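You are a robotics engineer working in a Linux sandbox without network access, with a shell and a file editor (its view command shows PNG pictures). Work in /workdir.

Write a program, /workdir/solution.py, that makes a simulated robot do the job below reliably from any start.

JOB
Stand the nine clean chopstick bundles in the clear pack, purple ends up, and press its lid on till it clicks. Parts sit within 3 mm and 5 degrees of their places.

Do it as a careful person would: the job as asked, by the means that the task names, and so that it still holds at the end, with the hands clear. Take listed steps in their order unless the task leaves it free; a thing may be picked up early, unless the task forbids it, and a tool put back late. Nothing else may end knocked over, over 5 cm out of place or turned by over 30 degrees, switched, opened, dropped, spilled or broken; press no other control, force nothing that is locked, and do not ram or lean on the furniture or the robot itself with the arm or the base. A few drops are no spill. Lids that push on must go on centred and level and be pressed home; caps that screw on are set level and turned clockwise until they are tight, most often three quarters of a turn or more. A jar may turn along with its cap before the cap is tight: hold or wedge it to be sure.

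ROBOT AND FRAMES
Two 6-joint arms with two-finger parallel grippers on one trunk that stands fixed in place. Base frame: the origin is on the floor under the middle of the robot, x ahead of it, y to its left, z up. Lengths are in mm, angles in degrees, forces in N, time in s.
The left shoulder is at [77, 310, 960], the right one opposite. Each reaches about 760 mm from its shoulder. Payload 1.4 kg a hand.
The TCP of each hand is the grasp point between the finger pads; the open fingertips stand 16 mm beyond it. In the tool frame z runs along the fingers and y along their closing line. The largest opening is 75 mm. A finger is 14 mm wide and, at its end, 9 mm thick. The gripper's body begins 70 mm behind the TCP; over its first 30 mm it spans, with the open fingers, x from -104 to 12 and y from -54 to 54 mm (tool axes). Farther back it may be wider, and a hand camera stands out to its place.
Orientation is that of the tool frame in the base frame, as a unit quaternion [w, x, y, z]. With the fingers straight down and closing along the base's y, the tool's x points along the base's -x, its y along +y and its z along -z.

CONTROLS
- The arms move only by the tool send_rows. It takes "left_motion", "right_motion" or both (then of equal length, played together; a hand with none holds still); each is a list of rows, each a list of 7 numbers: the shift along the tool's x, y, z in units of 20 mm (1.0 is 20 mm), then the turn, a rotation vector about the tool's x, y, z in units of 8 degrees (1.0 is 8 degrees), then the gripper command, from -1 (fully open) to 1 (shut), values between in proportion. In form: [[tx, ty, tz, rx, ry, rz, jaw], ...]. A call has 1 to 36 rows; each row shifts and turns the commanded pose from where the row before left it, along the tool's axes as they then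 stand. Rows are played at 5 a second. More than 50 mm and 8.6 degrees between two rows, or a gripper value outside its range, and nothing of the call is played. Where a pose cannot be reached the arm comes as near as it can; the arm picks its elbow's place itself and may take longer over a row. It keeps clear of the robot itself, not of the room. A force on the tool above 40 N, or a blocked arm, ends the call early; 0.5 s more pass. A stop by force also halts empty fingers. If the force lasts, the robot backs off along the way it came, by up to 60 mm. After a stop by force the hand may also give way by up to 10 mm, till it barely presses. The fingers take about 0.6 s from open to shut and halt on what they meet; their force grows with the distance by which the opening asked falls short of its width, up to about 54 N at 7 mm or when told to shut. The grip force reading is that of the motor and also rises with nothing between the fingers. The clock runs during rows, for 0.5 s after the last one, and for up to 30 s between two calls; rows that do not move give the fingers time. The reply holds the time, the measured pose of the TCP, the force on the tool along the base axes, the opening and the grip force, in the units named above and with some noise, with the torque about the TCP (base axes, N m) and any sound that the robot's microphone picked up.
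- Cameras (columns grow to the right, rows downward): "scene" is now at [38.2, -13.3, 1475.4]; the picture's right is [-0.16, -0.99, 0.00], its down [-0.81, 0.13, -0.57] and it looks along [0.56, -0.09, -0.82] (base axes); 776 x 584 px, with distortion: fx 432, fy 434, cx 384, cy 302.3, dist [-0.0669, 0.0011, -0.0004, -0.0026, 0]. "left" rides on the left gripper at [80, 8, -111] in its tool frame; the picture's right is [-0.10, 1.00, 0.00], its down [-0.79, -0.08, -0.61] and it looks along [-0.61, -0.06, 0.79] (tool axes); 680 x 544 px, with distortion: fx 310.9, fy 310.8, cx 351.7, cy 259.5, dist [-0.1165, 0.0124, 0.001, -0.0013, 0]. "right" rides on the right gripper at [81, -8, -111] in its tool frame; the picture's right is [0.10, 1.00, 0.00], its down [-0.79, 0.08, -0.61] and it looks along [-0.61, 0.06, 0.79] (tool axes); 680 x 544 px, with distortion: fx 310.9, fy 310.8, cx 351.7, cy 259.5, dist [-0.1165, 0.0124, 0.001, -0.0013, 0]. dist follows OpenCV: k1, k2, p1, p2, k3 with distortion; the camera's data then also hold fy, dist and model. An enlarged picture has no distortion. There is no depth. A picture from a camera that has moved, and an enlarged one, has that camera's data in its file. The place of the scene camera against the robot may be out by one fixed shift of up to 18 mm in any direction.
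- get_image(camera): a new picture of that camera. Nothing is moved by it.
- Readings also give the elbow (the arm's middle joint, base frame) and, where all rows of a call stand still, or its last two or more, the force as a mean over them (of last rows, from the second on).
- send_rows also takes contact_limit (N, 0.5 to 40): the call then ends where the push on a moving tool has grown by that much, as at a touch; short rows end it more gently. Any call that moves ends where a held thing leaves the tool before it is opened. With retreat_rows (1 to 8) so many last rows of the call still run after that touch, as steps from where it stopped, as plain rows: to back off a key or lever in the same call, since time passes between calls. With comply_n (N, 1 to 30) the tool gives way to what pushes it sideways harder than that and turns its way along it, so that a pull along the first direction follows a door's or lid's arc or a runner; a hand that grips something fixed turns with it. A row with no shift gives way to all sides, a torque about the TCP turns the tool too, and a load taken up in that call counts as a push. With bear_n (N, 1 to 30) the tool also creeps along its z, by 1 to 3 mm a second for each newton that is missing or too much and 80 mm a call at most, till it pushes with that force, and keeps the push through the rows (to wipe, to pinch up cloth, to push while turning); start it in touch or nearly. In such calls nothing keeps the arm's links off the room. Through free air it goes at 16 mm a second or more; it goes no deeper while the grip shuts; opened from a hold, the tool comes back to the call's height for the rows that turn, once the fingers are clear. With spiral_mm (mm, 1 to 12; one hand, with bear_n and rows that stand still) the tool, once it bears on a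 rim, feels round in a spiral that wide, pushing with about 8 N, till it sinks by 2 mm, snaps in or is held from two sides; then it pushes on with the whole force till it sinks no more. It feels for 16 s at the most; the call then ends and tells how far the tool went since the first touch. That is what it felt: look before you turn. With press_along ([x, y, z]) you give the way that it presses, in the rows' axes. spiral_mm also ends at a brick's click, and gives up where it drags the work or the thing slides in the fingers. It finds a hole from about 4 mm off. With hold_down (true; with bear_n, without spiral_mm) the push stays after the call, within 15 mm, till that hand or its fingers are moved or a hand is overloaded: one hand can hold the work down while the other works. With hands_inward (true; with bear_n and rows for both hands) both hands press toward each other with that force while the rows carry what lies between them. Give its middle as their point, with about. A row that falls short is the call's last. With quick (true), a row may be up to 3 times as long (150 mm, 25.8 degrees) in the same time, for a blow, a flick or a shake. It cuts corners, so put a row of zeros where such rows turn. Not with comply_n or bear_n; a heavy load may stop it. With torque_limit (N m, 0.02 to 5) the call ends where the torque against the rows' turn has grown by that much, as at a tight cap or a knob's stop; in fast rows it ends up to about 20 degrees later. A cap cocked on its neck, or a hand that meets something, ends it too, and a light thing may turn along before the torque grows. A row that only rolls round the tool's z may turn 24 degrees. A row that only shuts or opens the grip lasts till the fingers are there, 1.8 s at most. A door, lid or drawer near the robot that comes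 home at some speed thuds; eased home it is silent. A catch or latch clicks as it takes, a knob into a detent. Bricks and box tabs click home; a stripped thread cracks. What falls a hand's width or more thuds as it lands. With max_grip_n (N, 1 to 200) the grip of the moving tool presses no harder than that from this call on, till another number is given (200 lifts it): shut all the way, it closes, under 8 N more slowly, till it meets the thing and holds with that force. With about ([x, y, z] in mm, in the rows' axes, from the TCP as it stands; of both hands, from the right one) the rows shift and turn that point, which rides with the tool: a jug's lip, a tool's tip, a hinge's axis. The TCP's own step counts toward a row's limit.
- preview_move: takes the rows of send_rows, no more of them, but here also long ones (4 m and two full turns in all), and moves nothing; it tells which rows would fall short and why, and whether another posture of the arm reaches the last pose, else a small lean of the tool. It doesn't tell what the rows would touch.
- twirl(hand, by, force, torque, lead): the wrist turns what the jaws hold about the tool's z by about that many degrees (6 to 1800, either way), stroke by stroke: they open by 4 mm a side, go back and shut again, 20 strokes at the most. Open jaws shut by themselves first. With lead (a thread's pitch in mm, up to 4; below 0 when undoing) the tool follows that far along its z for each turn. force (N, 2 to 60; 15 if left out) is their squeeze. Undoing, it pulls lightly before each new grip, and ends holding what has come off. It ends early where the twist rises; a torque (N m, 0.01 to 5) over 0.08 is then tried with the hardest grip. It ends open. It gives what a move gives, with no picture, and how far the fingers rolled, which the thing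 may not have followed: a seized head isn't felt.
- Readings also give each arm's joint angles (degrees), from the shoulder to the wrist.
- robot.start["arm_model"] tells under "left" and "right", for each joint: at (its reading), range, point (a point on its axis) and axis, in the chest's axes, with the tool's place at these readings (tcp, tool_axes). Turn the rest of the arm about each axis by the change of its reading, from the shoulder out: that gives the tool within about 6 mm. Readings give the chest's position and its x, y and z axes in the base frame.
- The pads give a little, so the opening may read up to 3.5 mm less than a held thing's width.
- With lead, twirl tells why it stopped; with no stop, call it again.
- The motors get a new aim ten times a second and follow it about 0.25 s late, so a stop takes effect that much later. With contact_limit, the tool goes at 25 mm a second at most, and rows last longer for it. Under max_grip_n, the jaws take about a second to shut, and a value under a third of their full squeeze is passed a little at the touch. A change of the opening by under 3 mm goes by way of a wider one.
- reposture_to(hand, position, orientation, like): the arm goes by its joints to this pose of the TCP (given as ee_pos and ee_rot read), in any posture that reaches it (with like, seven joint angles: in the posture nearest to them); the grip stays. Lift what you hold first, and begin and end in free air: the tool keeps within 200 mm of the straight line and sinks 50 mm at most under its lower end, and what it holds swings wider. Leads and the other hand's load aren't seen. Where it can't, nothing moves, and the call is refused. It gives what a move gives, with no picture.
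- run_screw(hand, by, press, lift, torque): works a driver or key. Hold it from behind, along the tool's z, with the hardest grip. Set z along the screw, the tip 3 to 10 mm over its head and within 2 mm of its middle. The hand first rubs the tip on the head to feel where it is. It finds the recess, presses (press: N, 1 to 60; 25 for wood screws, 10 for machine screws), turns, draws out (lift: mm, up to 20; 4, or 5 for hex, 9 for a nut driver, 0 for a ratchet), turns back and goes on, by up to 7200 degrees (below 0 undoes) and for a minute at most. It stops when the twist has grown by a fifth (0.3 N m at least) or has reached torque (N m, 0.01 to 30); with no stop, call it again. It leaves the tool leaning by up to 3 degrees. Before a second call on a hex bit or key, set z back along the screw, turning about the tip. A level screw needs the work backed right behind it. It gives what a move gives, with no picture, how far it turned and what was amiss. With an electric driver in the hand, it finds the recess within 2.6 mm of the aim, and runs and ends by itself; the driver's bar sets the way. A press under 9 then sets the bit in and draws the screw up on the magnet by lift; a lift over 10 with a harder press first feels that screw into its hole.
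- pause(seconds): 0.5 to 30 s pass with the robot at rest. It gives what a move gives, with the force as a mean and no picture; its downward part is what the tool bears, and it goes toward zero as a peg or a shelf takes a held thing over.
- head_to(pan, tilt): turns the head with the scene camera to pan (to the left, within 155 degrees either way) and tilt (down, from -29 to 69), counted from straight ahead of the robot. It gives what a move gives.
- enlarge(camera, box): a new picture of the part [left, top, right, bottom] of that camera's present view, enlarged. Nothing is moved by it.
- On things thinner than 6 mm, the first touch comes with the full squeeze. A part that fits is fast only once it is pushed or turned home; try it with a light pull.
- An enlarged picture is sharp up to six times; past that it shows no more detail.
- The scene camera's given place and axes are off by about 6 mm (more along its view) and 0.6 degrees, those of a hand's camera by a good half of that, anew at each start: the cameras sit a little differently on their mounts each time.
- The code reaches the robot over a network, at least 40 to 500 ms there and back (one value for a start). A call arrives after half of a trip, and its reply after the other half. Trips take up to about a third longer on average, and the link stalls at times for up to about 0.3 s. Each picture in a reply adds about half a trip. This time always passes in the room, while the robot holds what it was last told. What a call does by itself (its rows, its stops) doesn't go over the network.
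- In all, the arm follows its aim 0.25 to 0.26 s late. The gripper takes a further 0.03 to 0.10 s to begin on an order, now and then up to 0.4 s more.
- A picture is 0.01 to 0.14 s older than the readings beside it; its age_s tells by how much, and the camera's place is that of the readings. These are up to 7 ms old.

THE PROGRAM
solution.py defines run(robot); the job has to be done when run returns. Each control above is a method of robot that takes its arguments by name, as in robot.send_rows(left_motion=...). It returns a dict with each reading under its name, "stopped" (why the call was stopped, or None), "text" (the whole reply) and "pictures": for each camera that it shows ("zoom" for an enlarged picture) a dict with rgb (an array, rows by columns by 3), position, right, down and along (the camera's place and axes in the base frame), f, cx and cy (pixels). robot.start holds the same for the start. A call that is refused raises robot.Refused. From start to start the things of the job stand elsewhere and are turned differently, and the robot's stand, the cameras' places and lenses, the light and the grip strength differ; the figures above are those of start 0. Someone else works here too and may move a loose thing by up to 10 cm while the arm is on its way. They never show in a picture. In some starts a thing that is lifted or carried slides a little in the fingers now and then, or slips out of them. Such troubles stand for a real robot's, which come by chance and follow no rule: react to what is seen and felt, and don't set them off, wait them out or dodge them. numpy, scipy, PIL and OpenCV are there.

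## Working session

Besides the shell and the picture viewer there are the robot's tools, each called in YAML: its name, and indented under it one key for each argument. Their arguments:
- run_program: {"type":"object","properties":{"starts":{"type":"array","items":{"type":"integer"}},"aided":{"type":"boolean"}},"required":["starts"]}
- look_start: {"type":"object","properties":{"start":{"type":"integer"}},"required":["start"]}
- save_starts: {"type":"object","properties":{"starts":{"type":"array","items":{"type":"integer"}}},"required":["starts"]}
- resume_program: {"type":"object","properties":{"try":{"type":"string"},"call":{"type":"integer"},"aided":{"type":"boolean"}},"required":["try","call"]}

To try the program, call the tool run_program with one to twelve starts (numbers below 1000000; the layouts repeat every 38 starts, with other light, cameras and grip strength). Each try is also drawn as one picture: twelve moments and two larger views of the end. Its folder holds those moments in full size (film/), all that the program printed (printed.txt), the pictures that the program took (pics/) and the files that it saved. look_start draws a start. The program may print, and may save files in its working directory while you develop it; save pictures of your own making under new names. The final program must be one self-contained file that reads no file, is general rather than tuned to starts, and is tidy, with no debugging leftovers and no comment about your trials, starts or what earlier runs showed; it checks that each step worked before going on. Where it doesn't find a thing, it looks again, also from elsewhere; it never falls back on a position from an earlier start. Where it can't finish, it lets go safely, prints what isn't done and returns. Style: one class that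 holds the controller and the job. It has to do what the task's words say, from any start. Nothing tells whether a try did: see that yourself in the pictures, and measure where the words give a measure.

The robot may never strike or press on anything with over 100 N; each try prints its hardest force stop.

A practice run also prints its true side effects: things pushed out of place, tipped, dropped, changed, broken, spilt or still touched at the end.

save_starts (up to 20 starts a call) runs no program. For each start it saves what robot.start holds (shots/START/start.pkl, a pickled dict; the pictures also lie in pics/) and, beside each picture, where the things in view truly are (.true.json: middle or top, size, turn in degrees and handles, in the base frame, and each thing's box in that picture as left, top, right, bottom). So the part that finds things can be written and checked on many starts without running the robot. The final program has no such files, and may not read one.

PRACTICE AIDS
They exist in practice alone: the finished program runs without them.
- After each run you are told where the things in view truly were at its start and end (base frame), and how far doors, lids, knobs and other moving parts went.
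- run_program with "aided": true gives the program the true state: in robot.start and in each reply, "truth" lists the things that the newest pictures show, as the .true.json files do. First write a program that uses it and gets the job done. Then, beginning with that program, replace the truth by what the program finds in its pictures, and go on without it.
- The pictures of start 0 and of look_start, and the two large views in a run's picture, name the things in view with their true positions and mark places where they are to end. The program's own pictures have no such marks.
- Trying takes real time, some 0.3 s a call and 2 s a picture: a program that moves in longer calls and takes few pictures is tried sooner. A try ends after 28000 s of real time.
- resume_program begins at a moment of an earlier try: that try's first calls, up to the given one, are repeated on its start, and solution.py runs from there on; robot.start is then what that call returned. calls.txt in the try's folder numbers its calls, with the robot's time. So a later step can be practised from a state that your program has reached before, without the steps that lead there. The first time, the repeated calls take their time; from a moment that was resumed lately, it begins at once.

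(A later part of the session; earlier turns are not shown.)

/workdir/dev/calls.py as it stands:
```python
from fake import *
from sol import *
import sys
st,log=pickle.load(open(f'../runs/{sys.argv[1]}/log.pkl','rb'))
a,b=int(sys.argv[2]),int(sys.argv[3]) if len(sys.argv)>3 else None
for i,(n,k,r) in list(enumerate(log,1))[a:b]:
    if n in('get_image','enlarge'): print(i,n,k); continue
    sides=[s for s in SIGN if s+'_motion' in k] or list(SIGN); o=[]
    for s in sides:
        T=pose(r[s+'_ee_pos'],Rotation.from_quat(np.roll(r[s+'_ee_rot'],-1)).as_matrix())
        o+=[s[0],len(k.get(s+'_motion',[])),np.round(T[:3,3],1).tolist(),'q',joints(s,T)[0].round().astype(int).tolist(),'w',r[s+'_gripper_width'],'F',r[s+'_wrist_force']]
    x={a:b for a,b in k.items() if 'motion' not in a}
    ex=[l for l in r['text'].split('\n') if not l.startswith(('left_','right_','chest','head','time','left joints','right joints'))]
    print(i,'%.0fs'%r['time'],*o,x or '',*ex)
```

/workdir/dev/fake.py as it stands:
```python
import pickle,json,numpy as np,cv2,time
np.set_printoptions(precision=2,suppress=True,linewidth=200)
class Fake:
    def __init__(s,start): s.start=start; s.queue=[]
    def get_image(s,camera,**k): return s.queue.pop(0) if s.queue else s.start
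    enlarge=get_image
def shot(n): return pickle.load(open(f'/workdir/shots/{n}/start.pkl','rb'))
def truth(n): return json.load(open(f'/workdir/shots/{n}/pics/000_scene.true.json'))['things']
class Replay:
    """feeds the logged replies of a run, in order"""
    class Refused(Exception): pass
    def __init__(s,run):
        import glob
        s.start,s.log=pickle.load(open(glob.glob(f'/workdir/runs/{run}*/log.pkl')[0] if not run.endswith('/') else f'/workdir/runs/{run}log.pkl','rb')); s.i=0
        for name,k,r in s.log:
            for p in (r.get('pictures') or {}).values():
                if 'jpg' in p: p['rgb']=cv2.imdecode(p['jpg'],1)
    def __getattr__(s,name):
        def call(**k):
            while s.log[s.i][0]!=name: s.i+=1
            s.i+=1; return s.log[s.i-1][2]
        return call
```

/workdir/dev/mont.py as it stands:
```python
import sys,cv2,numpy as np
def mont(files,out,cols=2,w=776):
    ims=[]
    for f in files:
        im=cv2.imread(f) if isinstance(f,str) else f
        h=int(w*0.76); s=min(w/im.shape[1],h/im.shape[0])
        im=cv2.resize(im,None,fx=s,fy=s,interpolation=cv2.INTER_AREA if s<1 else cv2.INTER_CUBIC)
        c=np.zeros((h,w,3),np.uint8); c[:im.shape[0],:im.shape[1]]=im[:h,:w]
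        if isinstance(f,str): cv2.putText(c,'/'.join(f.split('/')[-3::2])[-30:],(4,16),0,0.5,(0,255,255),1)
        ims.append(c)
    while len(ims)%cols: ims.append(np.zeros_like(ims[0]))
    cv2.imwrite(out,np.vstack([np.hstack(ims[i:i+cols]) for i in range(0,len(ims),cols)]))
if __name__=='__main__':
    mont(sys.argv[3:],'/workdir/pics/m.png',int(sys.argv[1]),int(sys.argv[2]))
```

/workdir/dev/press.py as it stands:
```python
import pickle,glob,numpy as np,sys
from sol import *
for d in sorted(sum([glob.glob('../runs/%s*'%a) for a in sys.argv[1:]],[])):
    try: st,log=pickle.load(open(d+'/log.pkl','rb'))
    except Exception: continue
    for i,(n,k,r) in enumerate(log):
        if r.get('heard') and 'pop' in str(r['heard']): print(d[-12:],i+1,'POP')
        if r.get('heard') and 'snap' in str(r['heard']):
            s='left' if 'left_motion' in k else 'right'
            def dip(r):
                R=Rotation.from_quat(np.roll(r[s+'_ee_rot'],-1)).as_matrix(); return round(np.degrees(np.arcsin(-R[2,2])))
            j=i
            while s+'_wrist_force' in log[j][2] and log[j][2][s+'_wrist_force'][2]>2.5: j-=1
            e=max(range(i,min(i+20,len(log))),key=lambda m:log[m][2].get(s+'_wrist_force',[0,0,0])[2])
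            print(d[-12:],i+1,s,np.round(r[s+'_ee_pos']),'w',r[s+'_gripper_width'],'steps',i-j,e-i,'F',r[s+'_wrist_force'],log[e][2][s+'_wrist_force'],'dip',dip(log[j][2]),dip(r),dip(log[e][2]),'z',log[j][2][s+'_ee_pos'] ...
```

run_program:
  starts: [254,257,231,235,237,249,242,244,247,230]

```text
start 254: the program ran to its end; ended at 463 s after 156 calls; force stops 0; side effects: none; picture: runs/040_start254/film.png
truly, at the start (base frame, mm): chopstick bundle middle [554.0, 5.0, 752.0], turned -97.0 degrees; chopstick bundle middle [565.0, 83.0, 752.0], turned -91.0 degrees; chopstick bundle middle [524.0, 126.0, 752.0], turned -90.0 degrees; chopstick bundle middle [517.0, 184.0, 752.0], turned -88.0 degrees; chopstick bundle middle [526.0, 242.0, 752.0], turned -89.0 degrees; chopstick bundle middle [539.0, -217.0, 752.0], turned -91.0 degrees; chopstick bundle middle [593.0, -328.0, 752.0], turned -93.0 degrees; chopstick bundle middle [548.0, -386.0, 752.0], turned -89.0 degrees; chopstick bundle middle [486.0, -490.0, 752.0], turned -82.0 degrees; clear lid middle [656.0, -110.0, 822.0], turned -152.0 degrees; scrap tray middle [435.0, 495.0, 752.0], turned -90.0 degrees; yellow chopstick rest middle [420.0, -555.0, 748.0], turned 5.0 degrees; blue chopstick rest middle [420.0, -625.0, 748.0], turned -6.0 degrees; element cover middle [520.0, 550.0, 747.0], turned -90.0 degrees; thumb nut middle [560.0, 425.0, 747.0], turned -90.0 degrees; thumb nut middle [560.0, 375.0, 747.0], turned -90.0 degrees
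truly, at the end (base frame, mm): chopstick bundle middle [554.0, 5.0, 752.0], turned -97.0 degrees; chopstick bundle middle [565.0, 83.0, 752.0], turned -91.0 degrees; chopstick bundle middle [524.0, 126.0, 752.0], turned -90.0 degrees; chopstick bundle middle [517.0, 184.0, 752.0], turned -88.0 degrees; chopstick bundle middle [526.0, 242.0, 752.0], turned -89.0 degrees; chopstick bundle middle [539.0, -217.0, 752.0], turned -91.0 degrees; chopstick bundle middle [593.0, -328.0, 752.0], turned -93.0 degrees; chopstick bundle middle [548.0, -386.0, 752.0], turned -89.0 degrees; chopstick bundle middle [486.0, -490.0, 752.0], turned -82.0 degrees; clear lid middle [484.0, -100.0, 949.0], turned 90.0 degrees; yellow chopstick rest middle [420.0, -555.0, 748.0], turned 5.0 degrees; scrap tray middle [435.0, 495.0, 752.0], turned -90.0 degrees; blue chopstick rest middle [420.0, -625.0, 748.0], turned -6.0 degrees; element cover middle [520.0, 550.0, 747.0], turned -90.0 degrees; thumb nut middle [560.0, 425.0, 747.0], turned -90.0 degrees; thumb nut middle [560.0, 375.0, 747.0], turned -90.0 degrees
[40] Setback: there is no room to put the lid down.
[44] Setback: there is no room to put the lid down.
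[47] Setback: there is no room to put the lid down.
[156] Done: nine bundles stand in the pack and the lid has clicked home.

start 257: the program ran to its end; ended at 298 s after 106 calls; force stops 0; side effects: none; picture: runs/040_start257/film.png
truly, at the start (base frame, mm): chopstick bundle middle [552.0, 8.0, 752.0], turned -93.0 degrees; chopstick bundle middle [533.0, 74.0, 752.0], turned -89.0 degrees; chopstick bundle middle [518.0, 130.0, 752.0], turned -90.0 degrees; chopstick bundle middle [523.0, 197.0, 752.0], turned -90.0 degrees; chopstick bundle middle [524.0, 242.0, 752.0], turned -89.0 degrees; chopstick bundle middle [557.0, -215.0, 752.0], turned -94.0 degrees; chopstick bundle middle [544.0, -329.0, 752.0], turned -89.0 degrees; chopstick bundle middle [532.0, -383.0, 752.0], turned -90.0 degrees; chopstick bundle middle [586.0, -476.0, 752.0], turned -75.0 degrees; clear lid middle [688.0, -104.0, 822.0], turned -104.0 degrees; scrap tray middle [435.0, 495.0, 752.0], turned -90.0 degrees; yellow chopstick rest middle [420.0, -555.0, 748.0], turned 5.0 degrees; blue chopstick rest middle [420.0, -625.0, 748.0], turned -6.0 degrees; element cover middle [520.0, 550.0, 747.0], turned -90.0 degrees; thumb nut middle [560.0, 425.0, 747.0], turned -90.0 degrees; thumb nut middle [560.0, 375.0, 747.0], turned -90.0 degrees
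truly, at the end (base frame, mm): chopstick bundle middle [552.0, 8.0, 752.0], turned -93.0 degrees; chopstick bundle middle [533.0, 74.0, 752.0], turned -89.0 degrees; chopstick bundle middle [518.0, 130.0, 752.0], turned -90.0 degrees; chopstick bundle middle [523.0, 197.0, 752.0], turned -90.0 degrees; chopstick bundle middle [524.0, 242.0, 752.0], turned -89.0 degrees; chopstick bundle middle [557.0, -215.0, 752.0], turned -94.0 degrees; chopstick bundle middle [544.0, -329.0, 752.0], turned -89.0 degrees; chopstick bundle middle [532.0, -383.0, 752.0], turned -90.0 degrees; chopstick bundle middle [586.0, -476.0, 752.0], turned -75.0 degrees; clear lid middle [485.0, -101.0, 949.0], turned 90.0 degrees; scrap tray middle [435.0, 495.0, 752.0], turned -90.0 degrees; yellow chopstick rest middle [420.0, -555.0, 748.0], turned 5.0 degrees; blue chopstick rest middle [420.0, -625.0, 748.0], turned -6.0 degrees; element cover middle [520.0, 550.0, 747.0], turned -90.0 degrees; thumb nut middle [560.0, 425.0, 747.0], turned -90.0 degrees; thumb nut middle [560.0, 375.0, 747.0], turned -90.0 degrees
[106] Done: nine bundles stand in the pack and the lid has clicked home.

start 231: the program ran to its end; ended at 219 s after 90 calls; force stops 0; side effects: none; picture: runs/040_start231/film.png
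truly, at the start (base frame, mm): chopstick bundle middle [508.0, 106.0, 752.0], turned -88.0 degrees; chopstick bundle middle [557.0, 165.0, 752.0], turned -95.0 degrees; chopstick bundle middle [502.0, 228.0, 752.0], turned -92.0 degrees; chopstick bundle middle [554.0, 279.0, 752.0], turned -91.0 degrees; chopstick bundle middle [517.0, 333.0, 752.0], turned -95.0 degrees; chopstick bundle middle [532.0, -124.0, 752.0], turned -93.0 degrees; chopstick bundle middle [528.0, -227.0, 752.0], turned -93.0 degrees; chopstick bundle middle [566.0, -285.0, 752.0], turned -94.0 degrees; chopstick bundle middle [490.0, -370.0, 752.0], turned -75.0 degrees; clear lid middle [656.0, 8.0, 822.0], turned -98.0 degrees; clear pack middle [485.0, 0.0, 818.0], turned -90.0 degrees; scrap tray middle [435.0, 595.0, 752.0], turned -90.0 degrees; spoilt bundle middle [533.0, -174.0, 752.0], turned -89.0 degrees; thumb nut middle [560.0, 475.0, 747.0], turned -90.0 degrees; thumb nut middle [560.0, 525.0, 747.0], turned -90.0 degrees; element cover middle [520.0, 650.0, 747.0], turned -90.0 degrees
truly, at the end (base frame, mm): chopstick bundle middle [508.0, 106.0, 752.0], turned -88.0 degrees; chopstick bundle middle [557.0, 165.0, 752.0], turned -95.0 degrees; chopstick bundle middle [502.0, 228.0, 752.0], turned -92.0 degrees; chopstick bundle middle [554.0, 279.0, 752.0], turned -91.0 degrees; chopstick bundle middle [517.0, 333.0, 752.0], turned -95.0 degrees; chopstick bundle middle [532.0, -124.0, 752.0], turned -93.0 degrees; chopstick bundle middle [528.0, -227.0, 752.0], turned -93.0 degrees; chopstick bundle middle [566.0, -285.0, 752.0], turned -94.0 degrees; chopstick bundle middle [490.0, -370.0, 752.0], turned -75.0 degrees; clear lid middle [484.0, -1.0, 949.0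], turned -89.0 degrees; yellow chopstick rest middle [420.0, -455.0, 748.0], turned 5.0 degrees; blue chopstick rest middle [420.0, -525.0, 748.0], turned -6.0 degrees; scrap tray middle [435.0, 595.0, 752.0], turned -90.0 degrees; thumb nut middle [560.0, 475.0, 747.0], turned -90.0 degrees; thumb nut middle [560.0, 525.0, 747.0], turned -90.0 degrees; element cover middle [520.0, 650.0, 747.0], turned -90.0 degrees
[90] Done: nine bundles stand in the pack and the lid has clicked home.

start 235: the program ran to its end; ended at 367 s after 123 calls; force stops 0; side effects: none; picture: runs/040_start235/film.png
truly, at the start (base frame, mm): chopstick bundle middle [549.0, 172.0, 752.0], turned -87.0 degrees; chopstick bundle middle [532.0, 225.0, 752.0], turned -89.0 degrees; chopstick bundle middle [560.0, 282.0, 752.0], turned -93.0 degrees; chopstick bundle middle [523.0, 341.0, 752.0], turned -93.0 degrees; chopstick bundle middle [524.0, 392.0, 752.0], turned -89.0 degrees; chopstick bundle middle [564.0, -72.0, 752.0], turned -87.0 degrees; chopstick bundle middle [545.0, -179.0, 752.0], turned -89.0 degrees; chopstick bundle middle [534.0, -235.0, 752.0], turned -90.0 degrees; chopstick bundle middle [583.0, -313.0, 752.0], turned -85.0 degrees; clear lid middle [643.0, 23.0, 822.0], turned 178.0 degrees; yellow chopstick rest middle [420.0, -405.0, 748.0], turned 5.0 degrees; blue chopstick rest middle [420.0, -475.0, 748.0], turned -6.0 degrees; scrap tray middle [435.0, 645.0, 752.0], turned -90.0 degrees; thumb nut middle [560.0, 525.0, 747.0], turned -90.0 degrees; thumb nut middle [560.0, 575.0, 747.0], turned -90.0 degrees; black chopstick middle [600.0, -445.0, 758.0], turned 0.0 degrees
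truly, at the end (base frame, mm): chopstick bundle middle [549.0, 172.0, 752.0], turned -87.0 degrees; chopstick bundle middle [532.0, 225.0, 752.0], turned -89.0 degrees; chopstick bundle middle [560.0, 282.0, 752.0], turned -93.0 degrees; chopstick bundle middle [523.0, 341.0, 752.0], turned -93.0 degrees; chopstick bundle middle [524.0, 392.0, 752.0], turned -89.0 degrees; chopstick bundle middle [564.0, -72.0, 752.0], turned -87.0 degrees; chopstick bundle middle [545.0, -179.0, 752.0], turned -89.0 degrees; chopstick bundle middle [534.0, -235.0, 752.0], turned -90.0 degrees; chopstick bundle middle [583.0, -313.0, 752.0], turned -85.0 degrees; clear lid middle [486.0, 49.0, 949.0], turned -89.0 degrees; blue chopstick rest middle [420.0, -475.0, 748.0], turned -6.0 degrees; yellow chopstick rest middle [420.0, -405.0, 748.0], turned 5.0 degrees; scrap tray middle [435.0, 645.0, 752.0], turned -90.0 degrees; thumb nut middle [560.0, 525.0, 747.0], turned -90.0 degrees; thumb nut middle [560.0, 575.0, 747.0], turned -90.0 degrees; bamboo case middle [505.0, -715.0, 753.0], turned -90.0 degrees
[34] Setback: the lid is not where it was.
[123] Done: nine bundles stand in the pack and the lid has clicked home.

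start 237: the program ran to its end; ended at 253 s after 93 calls; force stops 0; side effects: none; picture: runs/040_start237/film.png
truly, at the start (base frame, mm): chopstick bundle middle [517.0, 162.0, 752.0], turned -96.0 degrees; chopstick bundle middle [598.0, 228.0, 752.0], turned -91.0 degrees; chopstick bundle middle [525.0, 277.0, 752.0], turned -89.0 degrees; chopstick bundle middle [520.0, 338.0, 752.0], turned -89.0 degrees; chopstick bundle middle [530.0, 394.0, 752.0], turned -88.0 degrees; chopstick bundle middle [538.0, -52.0, 752.0], turned -98.0 degrees; chopstick bundle middle [523.0, -180.0, 752.0], turned -87.0 degrees; chopstick bundle middle [520.0, -239.0, 752.0], turned -91.0 degrees; chopstick bundle middle [542.0, -336.0, 752.0], turned -85.0 degrees; clear lid middle [703.0, 52.0, 822.0], turned 4.0 degrees; yellow chopstick rest middle [420.0, -405.0, 748.0], turned 5.0 degrees; blue chopstick rest middle [420.0, -475.0, 748.0], turned -6.0 degrees; scrap tray middle [435.0, 645.0, 752.0], turned -90.0 degrees; thumb nut middle [560.0, 525.0, 747.0], turned -90.0 degrees; thumb nut middle [560.0, 575.0, 747.0], turned -90.0 degrees; black chopstick middle [600.0, -445.0, 758.0], turned 0.0 degrees
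truly, at the end (base frame, mm): chopstick bundle middle [517.0, 162.0, 752.0], turned -96.0 degrees; chopstick bundle middle [598.0, 228.0, 752.0], turned -91.0 degrees; chopstick bundle middle [525.0, 277.0, 752.0], turned -89.0 degrees; chopstick bundle middle [520.0, 338.0, 752.0], turned -89.0 degrees; chopstick bundle middle [530.0, 394.0, 752.0], turned -88.0 degrees; chopstick bundle middle [538.0, -52.0, 752.0], turned -98.0 degrees; chopstick bundle middle [523.0, -180.0, 752.0], turned -87.0 degrees; chopstick bundle middle [520.0, -239.0, 752.0], turned -91.0 degrees; chopstick bundle middle [542.0, -336.0, 752.0], turned -85.0 degrees; clear lid middle [485.0, 51.0, 949.0], turned 90.0 degrees; blue chopstick rest middle [420.0, -475.0, 748.0], turned -6.0 degrees; yellow chopstick rest middle [420.0, -405.0, 748.0], turned 5.0 degrees; scrap tray middle [435.0, 645.0, 752.0], turned -90.0 degrees; thumb nut middle [560.0, 525.0, 747.0], turned -90.0 degrees; thumb nut middle [560.0, 575.0, 747.0], turned -90.0 degrees; bamboo case middle [505.0, -715.0, 753.0], turned -90.0 degrees
[93] Done: nine bundles stand in the pack and the lid has clicked home.

start 249: the program ran to its end; ended at 227 s after 90 calls; force stops 0; side effects: none; picture: runs/040_start249/film.png
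truly, at the start (base frame, mm): chopstick bundle middle [522.0, 12.0, 752.0], turned -90.0 degrees; chopstick bundle middle [514.0, 62.0, 752.0], turned -90.0 degrees; chopstick bundle middle [546.0, 141.0, 752.0], turned -90.0 degrees; chopstick bundle middle [659.0, 187.0, 752.0], turned -92.0 degrees; chopstick bundle middle [487.0, 236.0, 752.0], turned -89.0 degrees; chopstick bundle middle [530.0, -220.0, 752.0], turned -91.0 degrees; chopstick bundle middle [549.0, -331.0, 752.0], turned -89.0 degrees; chopstick bundle middle [545.0, -380.0, 752.0], turned -88.0 degrees; chopstick bundle middle [514.0, -456.0, 752.0], turned -89.0 degrees; clear lid middle [686.0, -97.0, 822.0], turned -33.0 degrees; scrap tray middle [435.0, 495.0, 752.0], turned -90.0 degrees; yellow chopstick rest middle [420.0, -555.0, 748.0], turned 5.0 degrees; blue chopstick rest middle [420.0, -625.0, 748.0], turned -6.0 degrees; element cover middle [520.0, 550.0, 747.0], turned -90.0 degrees; thumb nut middle [560.0, 425.0, 747.0], turned -90.0 degrees; thumb nut middle [560.0, 375.0, 747.0], turned -90.0 degrees
truly, at the end (base frame, mm): chopstick bundle middle [522.0, 12.0, 752.0], turned -90.0 degrees; chopstick bundle middle [514.0, 62.0, 752.0], turned -90.0 degrees; chopstick bundle middle [546.0, 141.0, 752.0], turned -90.0 degrees; chopstick bundle middle [659.0, 187.0, 752.0], turned -92.0 degrees; chopstick bundle middle [487.0, 236.0, 752.0], turned -89.0 degrees; chopstick bundle middle [530.0, -220.0, 752.0], turned -91.0 degrees; chopstick bundle middle [549.0, -331.0, 752.0], turned -89.0 degrees; chopstick bundle middle [545.0, -380.0, 752.0], turned -88.0 degrees; chopstick bundle middle [514.0, -456.0, 752.0], turned -89.0 degrees; clear lid middle [485.0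, -100.0, 949.0], turned -91.0 degrees; scrap tray middle [435.0, 495.0, 752.0], turned -90.0 degrees; yellow chopstick rest middle [420.0, -555.0, 748.0], turned 5.0 degrees; blue chopstick rest middle [420.0, -625.0, 748.0], turned -6.0 degrees; element cover middle [520.0, 550.0, 747.0], turned -90.0 degrees; thumb nut middle [560.0, 425.0, 747.0], turned -90.0 degrees; thumb nut middle [560.0, 375.0, 747.0], turned -90.0 degrees
[90] Done: nine bundles stand in the pack and the lid has clicked home.

start 242: the program ran to its end; ended at 371 s after 120 calls; force stops 0; side effects: none; picture: runs/040_start242/film.png
truly, at the start (base frame, mm): chopstick bundle middle [519.0, -33.0, 752.0], turned -86.0 degrees; chopstick bundle middle [487.0, 30.0, 752.0], turned -90.0 degrees; chopstick bundle middle [450.0, 77.0, 752.0], turned -91.0 degrees; chopstick bundle middle [489.0, 138.0, 752.0], turned -92.0 degrees; chopstick bundle middle [474.0, 192.0, 752.0], turned -89.0 degrees; chopstick bundle middle [496.0, -267.0, 752.0], turned -89.0 degrees; chopstick bundle middle [497.0, -380.0, 752.0], turned -85.0 degrees; chopstick bundle middle [482.0, -433.0, 752.0], turned -90.0 degrees; chopstick bundle middle [481.0, -512.0, 752.0], turned -81.0 degrees; clear lid middle [631.0, -156.0, 822.0], turned -66.0 degrees; clear pack middle [435.0, -150.0, 818.0], turned -90.0 degrees; scrap tray middle [385.0, 445.0, 752.0], turned -90.0 degrees; spoilt bundle middle [483.0, -324.0, 752.0], turned -89.0 degrees; element cover middle [470.0, 500.0, 747.0], turned -90.0 degrees; thumb nut middle [510.0, 375.0, 747.0], turned -90.0 degrees; thumb nut middle [510.0, 325.0, 747.0], turned -90.0 degrees
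truly, at the end (base frame, mm): chopstick bundle middle [519.0, -33.0, 752.0], turned -86.0 degrees; chopstick bundle middle [487.0, 30.0, 752.0], turned -90.0 degrees; chopstick bundle middle [450.0, 77.0, 752.0], turned -91.0 degrees; chopstick bundle middle [489.0, 138.0, 752.0], turned -92.0 degrees; chopstick bundle middle [474.0, 192.0, 752.0], turned -89.0 degrees; chopstick bundle middle [496.0, -267.0, 752.0], turned -89.0 degrees; chopstick bundle middle [497.0, -380.0, 752.0], turned -85.0 degrees; chopstick bundle middle [482.0, -433.0, 752.0], turned -90.0 degrees; chopstick bundle middle [481.0, -512.0, 752.0], turned -81.0 degrees; clear lid middle [436.0, -151.0, 949.0], turned -91.0 degrees; scrap tray middle [385.0, 445.0, 752.0], turned -90.0 degrees; yellow chopstick rest middle [370.0, -605.0, 748.0], turned 5.0 degrees; element cover middle [470.0, 500.0, 747.0], turned -90.0 degrees; blue chopstick rest middle [370.0, -675.0, 748.0], turned -6.0 degrees; spoilt bundle middle [483.0, -324.0, 752.0], turned -89.0 degrees; thumb nut middle [510.0, 375.0, 747.0], turned -90.0 degrees
[34] Setback: the lid is not where it was.
[120] Done: nine bundles stand in the pack and the lid has clicked home.

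start 244: the program ran to its end; ended at 254 s after 88 calls; force stops 0; side effects: none; picture: runs/040_start244/film.png
truly, at the start (base frame, mm): chopstick bundle middle [421.0, 72.0, 752.0], turned -88.0 degrees; chopstick bundle middle [404.0, 126.0, 752.0], turned -92.0 degrees; chopstick bundle middle [365.0, 183.0, 752.0], turned -94.0 degrees; chopstick bundle middle [362.0, 239.0, 752.0], turned -93.0 degrees; chopstick bundle middle [383.0, 297.0, 752.0], turned -89.0 degrees; chopstick bundle middle [390.0, -162.0, 752.0], turned -95.0 degrees; chopstick bundle middle [462.0, -274.0, 752.0], turned -92.0 degrees; chopstick bundle middle [382.0, -333.0, 752.0], turned -90.0 degrees; chopstick bundle middle [436.0, -422.0, 752.0], turned -83.0 degrees; clear lid middle [506.0, -48.0, 822.0], turned -89.0 degrees; clear pack middle [335.0, -50.0, 818.0], turned -90.0 degrees; scrap tray middle [285.0, 545.0, 752.0], turned -90.0 degrees; spoilt bundle middle [383.0, -224.0, 752.0], turned -89.0 degrees; thumb nut middle [410.0, 425.0, 747.0], turned -90.0 degrees; thumb nut middle [410.0, 475.0, 747.0], turned -90.0 degrees; element cover middle [370.0, 600.0, 747.0], turned -90.0 degrees
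truly, at the end (base frame, mm): chopstick bundle middle [421.0, 72.0, 752.0], turned -88.0 degrees; chopstick bundle middle [404.0, 126.0, 752.0], turned -92.0 degrees; chopstick bundle middle [365.0, 183.0, 752.0], turned -94.0 degrees; chopstick bundle middle [362.0, 239.0, 752.0], turned -93.0 degrees; chopstick bundle middle [383.0, 297.0, 752.0], turned -89.0 degrees; chopstick bundle middle [390.0, -162.0, 752.0], turned -95.0 degrees; chopstick bundle middle [462.0, -274.0, 752.0], turned -92.0 degrees; chopstick bundle middle [382.0, -333.0, 752.0], turned -90.0 degrees; chopstick bundle middle [436.0, -422.0, 752.0], turned -83.0 degrees; clear lid middle [335.0, -50.0, 949.0], turned -90.0 degrees; yellow chopstick rest middle [270.0, -505.0, 748.0], turned 5.0 degrees; scrap tray middle [285.0, 545.0, 752.0], turned -90.0 degrees; blue chopstick rest middle [270.0, -575.0, 748.0], turned -6.0 degrees; thumb nut middle [410.0, 475.0, 747.0], turned -90.0 degrees; thumb nut middle [410.0, 425.0, 747.0], turned -90.0 degrees; element cover middle [370.0, 600.0, 747.0], turned -90.0 degrees
[88] Done: nine bundles stand in the pack and the lid has clicked home.

start 247: the program ran to its end; ended at 334 s after 124 calls; force stops 0; side effects: none; picture: runs/040_start247/film.png
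truly, at the start (base frame, mm): chopstick bundle middle [477.0, 66.0, 752.0], turned -92.0 degrees; chopstick bundle middle [471.0, 118.0, 752.0], turned -88.0 degrees; chopstick bundle middle [469.0, 174.0, 752.0], turned -87.0 degrees; chopstick bundle middle [425.0, 225.0, 752.0], turned -89.0 degrees; chopstick bundle middle [400.0, 294.0, 752.0], turned -88.0 degrees; chopstick bundle middle [466.0, -171.0, 752.0], turned -93.0 degrees; chopstick bundle middle [435.0, -273.0, 752.0], turned -90.0 degrees; chopstick bundle middle [437.0, -334.0, 752.0], turned -93.0 degrees; chopstick bundle middle [449.0, -415.0, 752.0], turned -96.0 degrees; clear lid middle [561.0, -44.0, 822.0], turned 118.0 degrees; clear pack middle [385.0, -50.0, 818.0], turned -90.0 degrees; scrap tray middle [335.0, 545.0, 752.0], turned -90.0 degrees; spoilt bundle middle [433.0, -224.0, 752.0], turned -89.0 degrees; thumb nut middle [460.0, 425.0, 747.0], turned -90.0 degrees; thumb nut middle [460.0, 475.0, 747.0], turned -90.0 degrees; element cover middle [420.0, 600.0, 747.0], turned -90.0 degrees
truly, at the end (base frame, mm): chopstick bundle middle [477.0, 66.0, 752.0], turned -92.0 degrees; chopstick bundle middle [471.0, 118.0, 752.0], turned -88.0 degrees; chopstick bundle middle [469.0, 174.0, 752.0], turned -87.0 degrees; chopstick bundle middle [425.0, 225.0, 752.0], turned -89.0 degrees; chopstick bundle middle [400.0, 294.0, 752.0], turned -88.0 degrees; chopstick bundle middle [466.0, -171.0, 752.0], turned -93.0 degrees; chopstick bundle middle [435.0, -273.0, 752.0], turned -90.0 degrees; chopstick bundle middle [437.0, -334.0, 752.0], turned -93.0 degrees; chopstick bundle middle [449.0, -415.0, 752.0], turned -96.0 degrees; clear lid middle [384.0, -51.0, 950.0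], turned 90.0 degrees; yellow chopstick rest middle [320.0, -505.0, 748.0], turned 5.0 degrees; scrap tray middle [335.0, 545.0, 752.0], turned -90.0 degrees; blue chopstick rest middle [320.0, -575.0, 748.0], turned -6.0 degrees; thumb nut middle [460.0, 475.0, 747.0], turned -90.0 degrees; element cover middle [420.0, 600.0, 747.0], turned -90.0 degrees; thumb nut middle [460.0, 425.0, 747.0], turned -90.0 degrees
[34] Setback: the lid is not where it was.
[124] Done: nine bundles stand in the pack and the lid has clicked home.

start 230: the program ran to its end; ended at 227 s after 90 calls; force stops 0; side effects: none; picture: runs/040_start230/film.png
truly, at the start (base frame, mm): chopstick bundle middle [546.0, 103.0, 752.0], turned -87.0 degrees; chopstick bundle middle [518.0, 173.0, 752.0], turned -94.0 degrees; chopstick bundle middle [533.0, 232.0, 752.0], turned -93.0 degrees; chopstick bundle middle [500.0, 296.0, 752.0], turned -91.0 degrees; chopstick bundle middle [480.0, 348.0, 752.0], turned -89.0 degrees; chopstick bundle middle [446.0, -110.0, 752.0], turned -93.0 degrees; chopstick bundle middle [518.0, -234.0, 752.0], turned -88.0 degrees; chopstick bundle middle [482.0, -283.0, 752.0], turned -90.0 degrees; chopstick bundle middle [503.0, -377.0, 752.0], turned -86.0 degrees; clear lid middle [593.0, 11.0, 822.0], turned 86.0 degrees; yellow chopstick rest middle [370.0, -455.0, 748.0], turned 5.0 degrees; blue chopstick rest middle [370.0, -525.0, 748.0], turned -6.0 degrees; scrap tray middle [385.0, 595.0, 752.0], turned -90.0 degrees; thumb nut middle [510.0, 475.0, 747.0], turned -90.0 degrees; thumb nut middle [510.0, 525.0, 747.0], turned -90.0 degrees; element cover middle [470.0, 650.0, 747.0], turned -90.0 degrees
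truly, at the end (base frame, mm): chopstick bundle middle [546.0, 103.0, 752.0], turned -87.0 degrees; chopstick bundle middle [518.0, 173.0, 752.0], turned -94.0 degrees; chopstick bundle middle [533.0, 232.0, 752.0], turned -93.0 degrees; chopstick bundle middle [500.0, 296.0, 752.0], turned -91.0 degrees; chopstick bundle middle [480.0, 348.0, 752.0], turned -89.0 degrees; chopstick bundle middle [446.0, -110.0, 752.0], turned -93.0 degrees; chopstick bundle middle [518.0, -234.0, 752.0], turned -88.0 degrees; chopstick bundle middle [482.0, -283.0, 752.0], turned -90.0 degrees; chopstick bundle middle [503.0, -377.0, 752.0], turned -86.0 degrees; clear lid middle [435.0, -1.0, 949.0], turned 90.0 degrees; yellow chopstick rest middle [370.0, -455.0, 748.0], turned 5.0 degrees; blue chopstick rest middle [370.0, -525.0, 748.0], turned -6.0 degrees; scrap tray middle [385.0, 595.0, 752.0], turned -90.0 degrees; thumb nut middle [510.0, 475.0, 747.0], turned -90.0 degrees; thumb nut middle [510.0, 525.0, 747.0], turned -90.0 degrees; element cover middle [470.0, 650.0, 747.0], turned -90.0 degrees
[90] Done: nine bundles stand in the pack and the lid has clicked home.
```

```bash
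cd /workdir/dev; export OMP_NUM_THREADS=1 OPENBLAS_NUM_THREADS=1; python3 press.py 040; python3 stiff.py 040 | cut -c1-20,130-; python3 calls.py 040_start231 68 90 | cut -c1-150; grep -B3 "not where" ../runs/040*/notes.txt | cut -c1-170
```

```text
040_start230 86 left [ 425.    8. 1014.] w 33.9 steps 8 0 F [-0.6, 0.0, 13.2] [-0.6, 0.0, 13.2] dip 50 50 50 z 1035.1 1014.0 1014.0
040_start231 86 right [ 479.   -7. 1013.] w 34.1 steps 7 0 F [0.2, 0.0, 13.1] [0.2, 0.0, 13.1] dip 33 33 33 z 1032.6 1013.4 1013.4
040_start235 119 left [ 476.   55. 1017.] w 34.2 steps 7 0 F [-0.9, -0.1, 13.6] [-0.9, -0.1, 13.6] dip 41 41 41 z 1032.3 1017.0 1017.0
040_start237 89 left [ 475.   47. 1020.] w 34.6 steps 7 0 F [0.4, -0.2, 15.6] [0.4, -0.2, 15.6] dip 43 42 42 z 1032.2 1020.0 1020.0
040_start242 115 right [ 431. -147. 1018.] w 35.5 steps 6 0 F [1.6, -1.4, 14.4] [1.6, -1.4, 14.4] dip 57 57 57 z 1034.8 1017.5 1017.5
040_start244 83 right [ 334.  -50. 1016.] w 33.7 steps 6 1 F [1.4, -0.1, 13.7] [-0.6, -0.5, 15.4] dip 65 65 65 z 1032.0 1015.7 1015.4
040_start247 114 right [ 383.  -48. 1022.] w 33.5 steps 1 6 F [1.2, 0.3, 3.0] [0.4, -0.7, 15.9] dip 53 53 53 z 1033.6 1022.0 1018.2
040_start249 86 right [ 484. -110. 1011.] w 34.2 steps 6 0 F [-0.3, -0.3, 12.8] [-0.3, -0.3, 12.8] dip 43 44 44 z 1015.7 1010.9 1010.9
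040_start254 152 right [ 481. -104. 1011.] w 33.9 steps 7 0 F [0.8, -0.6, 15.3] [0.8, -0.6, 15.3] dip 51 50 50 z 1027.7 1010.9 1010.9
040_start257 102 right [ 477. -102. 1016.] w 33.7 steps 6 0 F [0.8, -1.0, 14.9] [0.8, -1.0, 14.9] dip 47 48 48 z 1022.0 1016.4 1016.4
040_start237 7 deg p 6.13 0.49] T [-0.11, 0.05, 0.02]
040_start244 7 deg p3.31  3.06 -1.81 -0.27] T [-0.02, 0.21, -0.03]
69 175s r 2 [480.5, -1.3, 1021.3] q [18, 28, 104, -39, 73, -5] w 3.0 F [0.9, -0.6, 0.0] 
70 176s r 3 [480.2, -0.9, 1021.1] q [18, 28, 104, -39, 73, -5] w 34.1 F [0.0, -1.1, 0.0] 
71 177s r 3 [480.6, -19.4, 1059.7] q [15, 24, 101, -29, 75, -6] w 34.1 F [0.8, 0.4, -2.3] 
72 184s r 27 [252.8, -485.6, 1032.2] q [-44, -10, 101, 67, 3, -9] w 34.1 F [-0.8, 0.1, 0.3] 
73 186s r 3 [252.8, -485.7, 1032.3] q [-44, -10, 101, 67, 3, -9] w 34.1 F [-0.2, 0.1, -0.1] 
74 191s r 24 [484.0, -10.3, 1069.0] q [23, 39, 42, 68, 50, -53] w 34.1 F [-0.1, 0.0, -0.6] 
75 192s r 1 [483.4, -7.0, 1053.8] q [23, 39, 46, 66, 50, -54] w 34.1 F [3.0, 1.2, 1.7] 
76 193s r 1 [482.8, -7.2, 1057.5] q [23, 39, 46, 66, 50, -54] w 34.1 F [-0.7, -0.4, -0.7] 
77 193s r 1 [482.7, -7.6, 1062.2] q [23, 38, 46, 66, 50, -54] w 34.1 F [0.8, -0.3, -0.3] 
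78 195s r 5 [481.0, -7.0, 1037.5] q [23, 35, 57, 57, 50, -54] w 34.1 F [1.6, 0.0, 0.3] 
79 196s r 1 [482.0, -7.2, 1032.6] q [23, 35, 58, 56, 50, -54] w 34.1 F [1.1, 0.7, 1.1] 
80 198s r 8 [484.7, -4.6, 1020.7] q [23, 34, 62, 51, 50, -54] w 34.1 F [1.9, -0.2, 2.6] 
81 200s r 9 [480.9, -5.6, 1018.5] q [23, 34, 63, 52, 51, -53] w 34.1 F [-0.1, 0.7, 5.7] 
82 202s r 5 [480.2, -4.9, 1017.3] q [23, 34, 63, 52, 51, -53] w 34.1 F [-1.0, -0.8, 5.6] 
83 204s r 5 [480.3, -5.7, 1017.0] q [23, 34, 64, 51, 51, -53] w 34.1 F [-0.4, -0.2, 8.6] 
84 205s r 5 [480.1, -6.9, 1016.0] q [23, 34, 63, 52, 51, -54] w 34.1 F [-1.1, -0.8, 9.8] 
85 207s r 5 [480.4, -6.9, 1015.1] q [23, 34, 64, 52, 51, -53] w 34.1 F [-0.7, -1.2, 12.5] 
86 208s r 5 [479.0, -6.8, 1013.4] q [23, 34, 64, 52, 50, -53] w 34.1 F [0.2, 0.0, 13.1]  heard: snap
87 212s r 14 [482.0, -7.2, 1038.9] q [23, 35, 56, 58, 50, -54] w 34.1 F [1.3, 1.0, 1.5] 
88 213s r 4 [481.8, -8.1, 1075.3] q [23, 38, 43, 67, 50, -54] w 34.1 F [-1.5, -1.0, -1.0] 
89 218s r 24 [255.2, -487.0, 1033.3] q [-44, -9, 100, 68, 3, -10] w 34.1 F [0.5, 0.1, 1.3] 
90 enlarge {'camera': 'scene', 'box': [256, 167, 442, 307]}
../runs/040_start235/notes.txt-29 surveyed 9 + 0
../runs/040_start235/notes.txt-31 measure ['right'] lid fa9 ne9 ta8 moved [ 1.3  1.8  0.  -0.  -0.   0.1]
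../runs/040_start235/notes.txt-34 measure ['right'] lid ta0 moved [ 0.  0. -0. -0. -0. -0.]
../runs/040_start235/notes.txt:34 >>> Setback: the lid is not where it was.
--
../runs/040_start242/notes.txt-29 surveyed 9 + 0
../runs/040_start242/notes.txt-31 measure ['left'] lid co9 fa9 ne9 ta8 moved [-2.8  2.   0.1 -0.   0.   0.3]
../runs/040_start242/notes.txt-34 measure ['left'] lid ta0 moved [ 0.  -0.5  0.1  0.  -0.   0.1]
../runs/040_start242/notes.txt:34 >>> Setback: the lid is not where it was.
--
../runs/040_start247/notes.txt-29 surveyed 9 + 0
../runs/040_start247/notes.txt-31 measure ['left'] lid co9 fa9 ne9 ta9 moved [-2.   0.2 -0.  -0.  -0.   0.3]
../runs/040_start247/notes.txt-34 measure ['left'] lid ta3 moved [-0.3  1.  -0.5 -0.   0.  -0.4]
../runs/040_start247/notes.txt:34 >>> Setback: the lid is not where it was.
```

```bash
cd /workdir/dev; python3 mont.py 3 560 ../runs/040_start235/o_031.jpg ../runs/040_start242/o_031.jpg ../runs/040_start247/o_031.jpg ../runs/040_start235/o_034.jpg ../runs/040_start242/o_034.jpg ../runs/040_start247/o_034.jpg; for s in 235 242 247; do grep -A4 "^5[0-9] surv\|^5[0-9]  " ../runs/040_start$s/notes.txt | cut -c1-150| head -7; done
```

```text
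(no output)
```

View /workdir/pics/m.png

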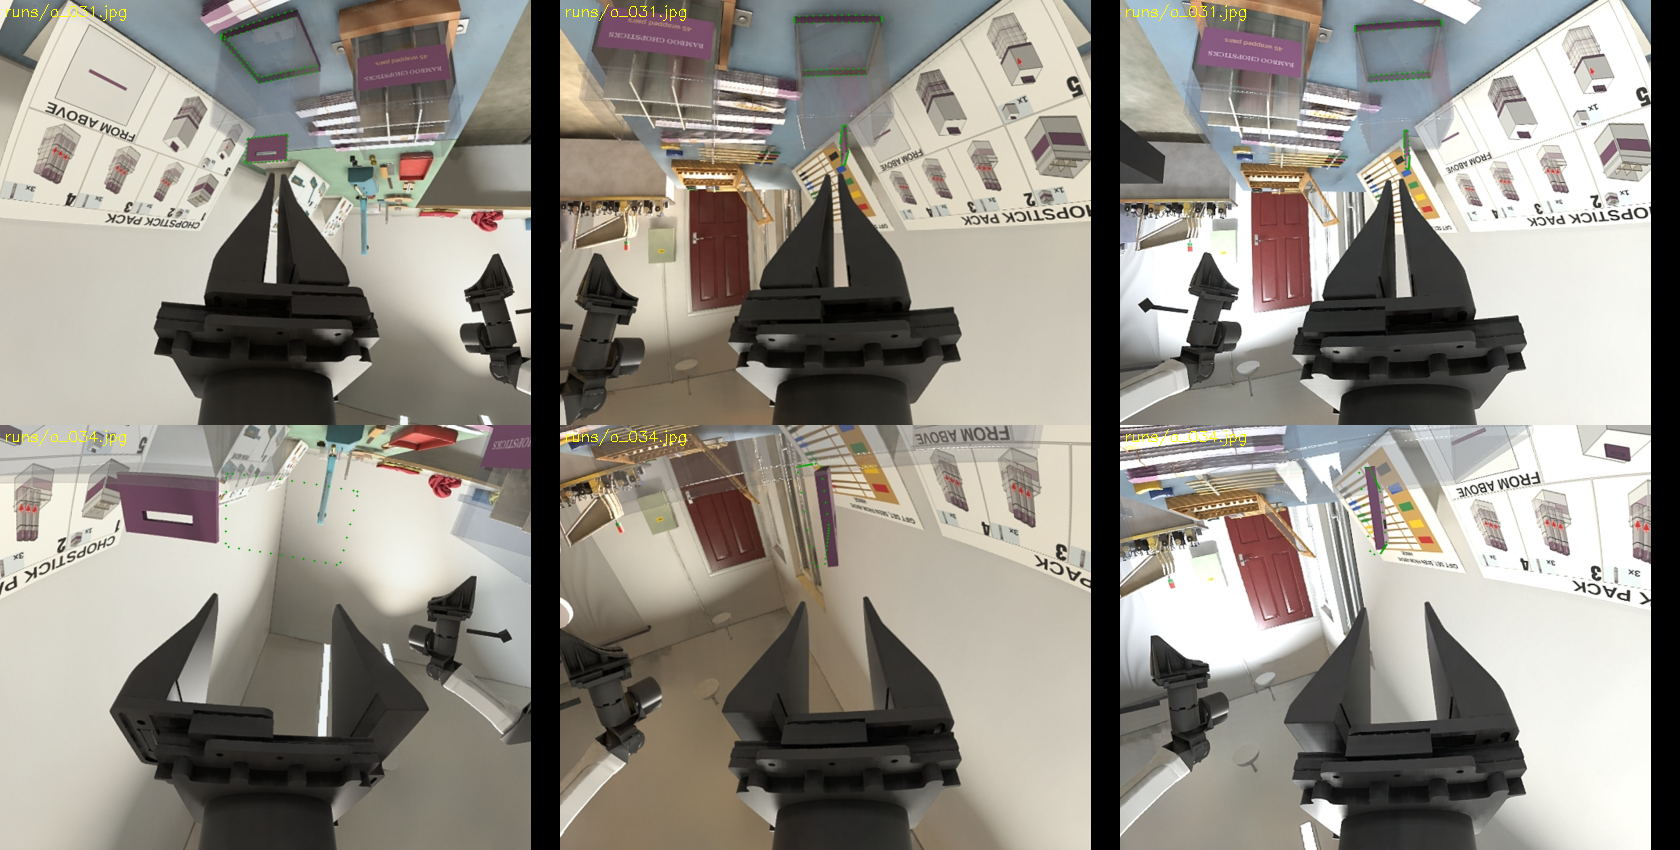

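```bash
cd /workdir/runs; for s in 251 252 254 255 257 258 259 261; do echo == $s; grep "INJECT wrong" 039_start$s/notes.txt | tail -1; n=$(grep -n "does not stand" 039_start$s/notes.txt | head -1 | cut -d: -f1); tail -n +$n 039_start$s/notes.txt | grep -m4 "does not stand\|  bundle\|surveyed"| cut -c1-150; done; cat ../dev/cc.py; cat ../dev/sv.py
```

```text
== 251
225 INJECT wrong cell 3 [ -0. -62.]
245 >>> Setback: the bundle does not stand in its cell.
271     bundle 0 bundle [  1.5 -30.2 132. ] z [ -0.   0. 100.]
271     bundle 9 spoilt [  48.2 -171.6   12.2] z [-100.   -0.    0.]
271 surveyed 6 + 3
== 252
242 INJECT wrong cell 3 [-31.  31.]
263 >>> Setback: the bundle does not stand in its cell.
289     bundle 0 bundle [-40.  -15.  131.2] z [ 8. 15. 99.]
289     bundle 7 spoilt [  50.7 -170.    12.5] z [-100.   -1.   -0.]
289 surveyed 6 + 3
== 254
250 INJECT wrong cell 3 [-31.  62.]
271 >>> Setback: the bundle does not stand in its cell.
297     bundle 4 bundle [104.1 351.3  37.7] z [-60. -80.  -0.]
297     bundle 5 bundle [ 30.8 374.9  11.6] z [92. 39. -0.]
297     bundle 0 bundle [-33.6  32.  132.1] z [ -0.   0. 100.]
== 255
203 INJECT wrong cell 3 [-0. 31.]
222 >>> Setback: the bundle does not stand in its cell.
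248     bundle 0 bundle [  45.4 -267.6   14.1] z [ 99. -12.   1.]
248     bundle 1 bundle [ 28.5  17.4 128.3] z [-27. -27.  92.]
248     bundle 9 spoilt [  49.2 -170.7   12.3] z [-100.   -0.    0.]
== 257
453 INJECT wrong cell 6 [-0. 62.]
473 >>> Setback: the bundle does not stand in its cell.
499     bundle 1 bundle [-42.9  10.3 130. ] z [18. 28. 94.]
499     bundle 7 spoilt [  48.9 -170.5   12.4] z [-100.    0.    0.]
499 surveyed 3 + 6
== 258
90 INJECT wrong cell 0 [-31.  31.]
110 >>> Setback: the bundle does not stand in its cell.
136     bundle 2 bundle [-31.5   0.4 131.9] z [ -0.   0. 100.]
136     bundle 9 spoilt [  48.  -170.9   12.3] z [-100.    1.    0.]
136 surveyed 9 + 0
== 259
325 INJECT wrong cell 3 [-31.  62.]
345 >>> Setback: the bundle does not stand in its cell.
371     bundle 2 bundle [  71.6 -100.2   12.9] z [ 99. -12.   0.]
371     bundle 0 bundle [-33.2  30.  132.2] z [ -0.  -0. 100.]
371     bundle 9 spoilt [  47.1 -171.4   12.3] z [-100.    1.    0.]
== 261
58 INJECT wrong cell 0 [-31.  62.]
179 >>> Setback: the bundle does not stand in its cell.
205     bundle 1 bundle [  0.5  31.9 131.8] z [ -0.   0. 100.]
205     bundle 6 spoilt [  49.1 -170.4   12.1] z [-100.    0.   -0.]
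205 surveyed 7 + 2
from sv import *
import glob
out=[]
for d in sorted(glob.glob('/workdir/runs/03[0136]_*/snaps.pkl')):
    run=d.split('/')[-2]
    if run in('036_start238',): continue
    st,log,snaps=load(run); k=0
    for i,(n,kw,r) in enumerate(log):
        if n!='enlarge' or i<30 or log[i-1][0]!='send_rows' or log[i-2][0]!='send_rows': continue
        sn=[s for s in snaps if s[1]<=i and s[0][0]=='surveyed']
        if not sn: continue
        f=sn[-1][2]['filler']; p=log[i-1][2]
        if abs(p[f+'_gripper_width']-45)>1.5 or abs(p[f+'_ee_pos'][1])<430 or f+'_motion' not in log[i-1][1] or k>=9: continue
        if abs(log[i-3][2].get(f+'_gripper_width',0)-45)>1.5 or log[i-4][2].get(f+'_gripper_width',0)>30: continue
        k+=1
        P,_=restore(sn[-1],log); v=mkview(log,i+1); eye=P.eye(v); pack=P.where('pack')
        for c in range(9):
            row,col=divmod(c,3); T=pack@pose([PITCH*(1-row),PITCH*(col-1)*SIGN[f],132])
            s=lambda pts,l='purple':sample(v[l],project(v,eye,carry(T,pts))).ravel()
            out.append(dict(run=run,n=i+1,k=k,c=c,band=s(grid(-12,(-8,8),(85,100))),tall=s(grid(-12,(-7,7),(85,115))),top=s(grid((-8,8),(-7,7),118)),body=s(grid(-12,(-8,8),(56,70))),bright=s(grid(-12,(-8,8),(56,70)),'red')))
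    print(run,k,end='; ',flush=True)
pickle.dump(out,open('cc.pkl','wb'))
"""offline replay of surveys from snaps.pkl"""
from fake import *
from sol import *
import sys,copy
class Off(Packer):
    def __init__(s): pass
def load(run):
    st,log=pickle.load(open(f'/workdir/runs/{run}/log.pkl','rb')); snaps=pickle.load(open(f'/workdir/runs/{run}/snaps.pkl','rb'))
    return st,log,snaps
def mkview(log,n,eye=None):
    name,k,r=log[n-1]; key,shot=list(r['pictures'].items())[0]; rgb=cv2.imdecode(shot['jpg'],1)
    v=dict(layers(rgb),camera=k['camera'],pose=camera_pose(shot),focal=[shot['f'],shot.get('fy',shot['f'])],centre=[shot['cx'],shot['cy']],dist=shot.get('dist',np.zeros(4)),rgb=rgb,n=n,truth=r.get('truth'))
    if eye is not None: v['eye']=eye
    return v
def restore(snap,log):
    tag,n,d,tr=snap; P=Off(); P.__dict__.update(copy.deepcopy(d))
    views=[mkview(log,i,e) for i,e in zip(tag[1],tag[2])] if tag[0]=='looked' else None
    if views: P.whole=views[0]
    return P,views
def draw(view,P,solids,col=(0,200,0),k=2,im=None):
    if im is None: im=cv2.resize(view['rgb'][...,::-1].copy(),None,fx=k,fy=k,interpolation=cv2.INTER_CUBIC)
    for T,h in solids:
        C=np.array(list(itertools.product((-1,1),repeat=3)))
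        px=project(view,view['eye'],carry(T,C*h))*k
        for i,j in itertools.combinations(range(8),2):
            if np.abs(C[i]-C[j]).sum()==2: cv2.line(im,tuple(np.int32(px[i]).tolist()),tuple(np.int32(px[j]).tolist()),col,1,cv2.LINE_AA)
    return im
def crop(view,im,point,k=2,r=250):
    c=project(view,view['eye'],point)*k; x,y=np.int32(np.clip(c,r,[im.shape[1]-r,im.shape[0]-r])); return im[y-r:y+r,x-r:x+r]
```

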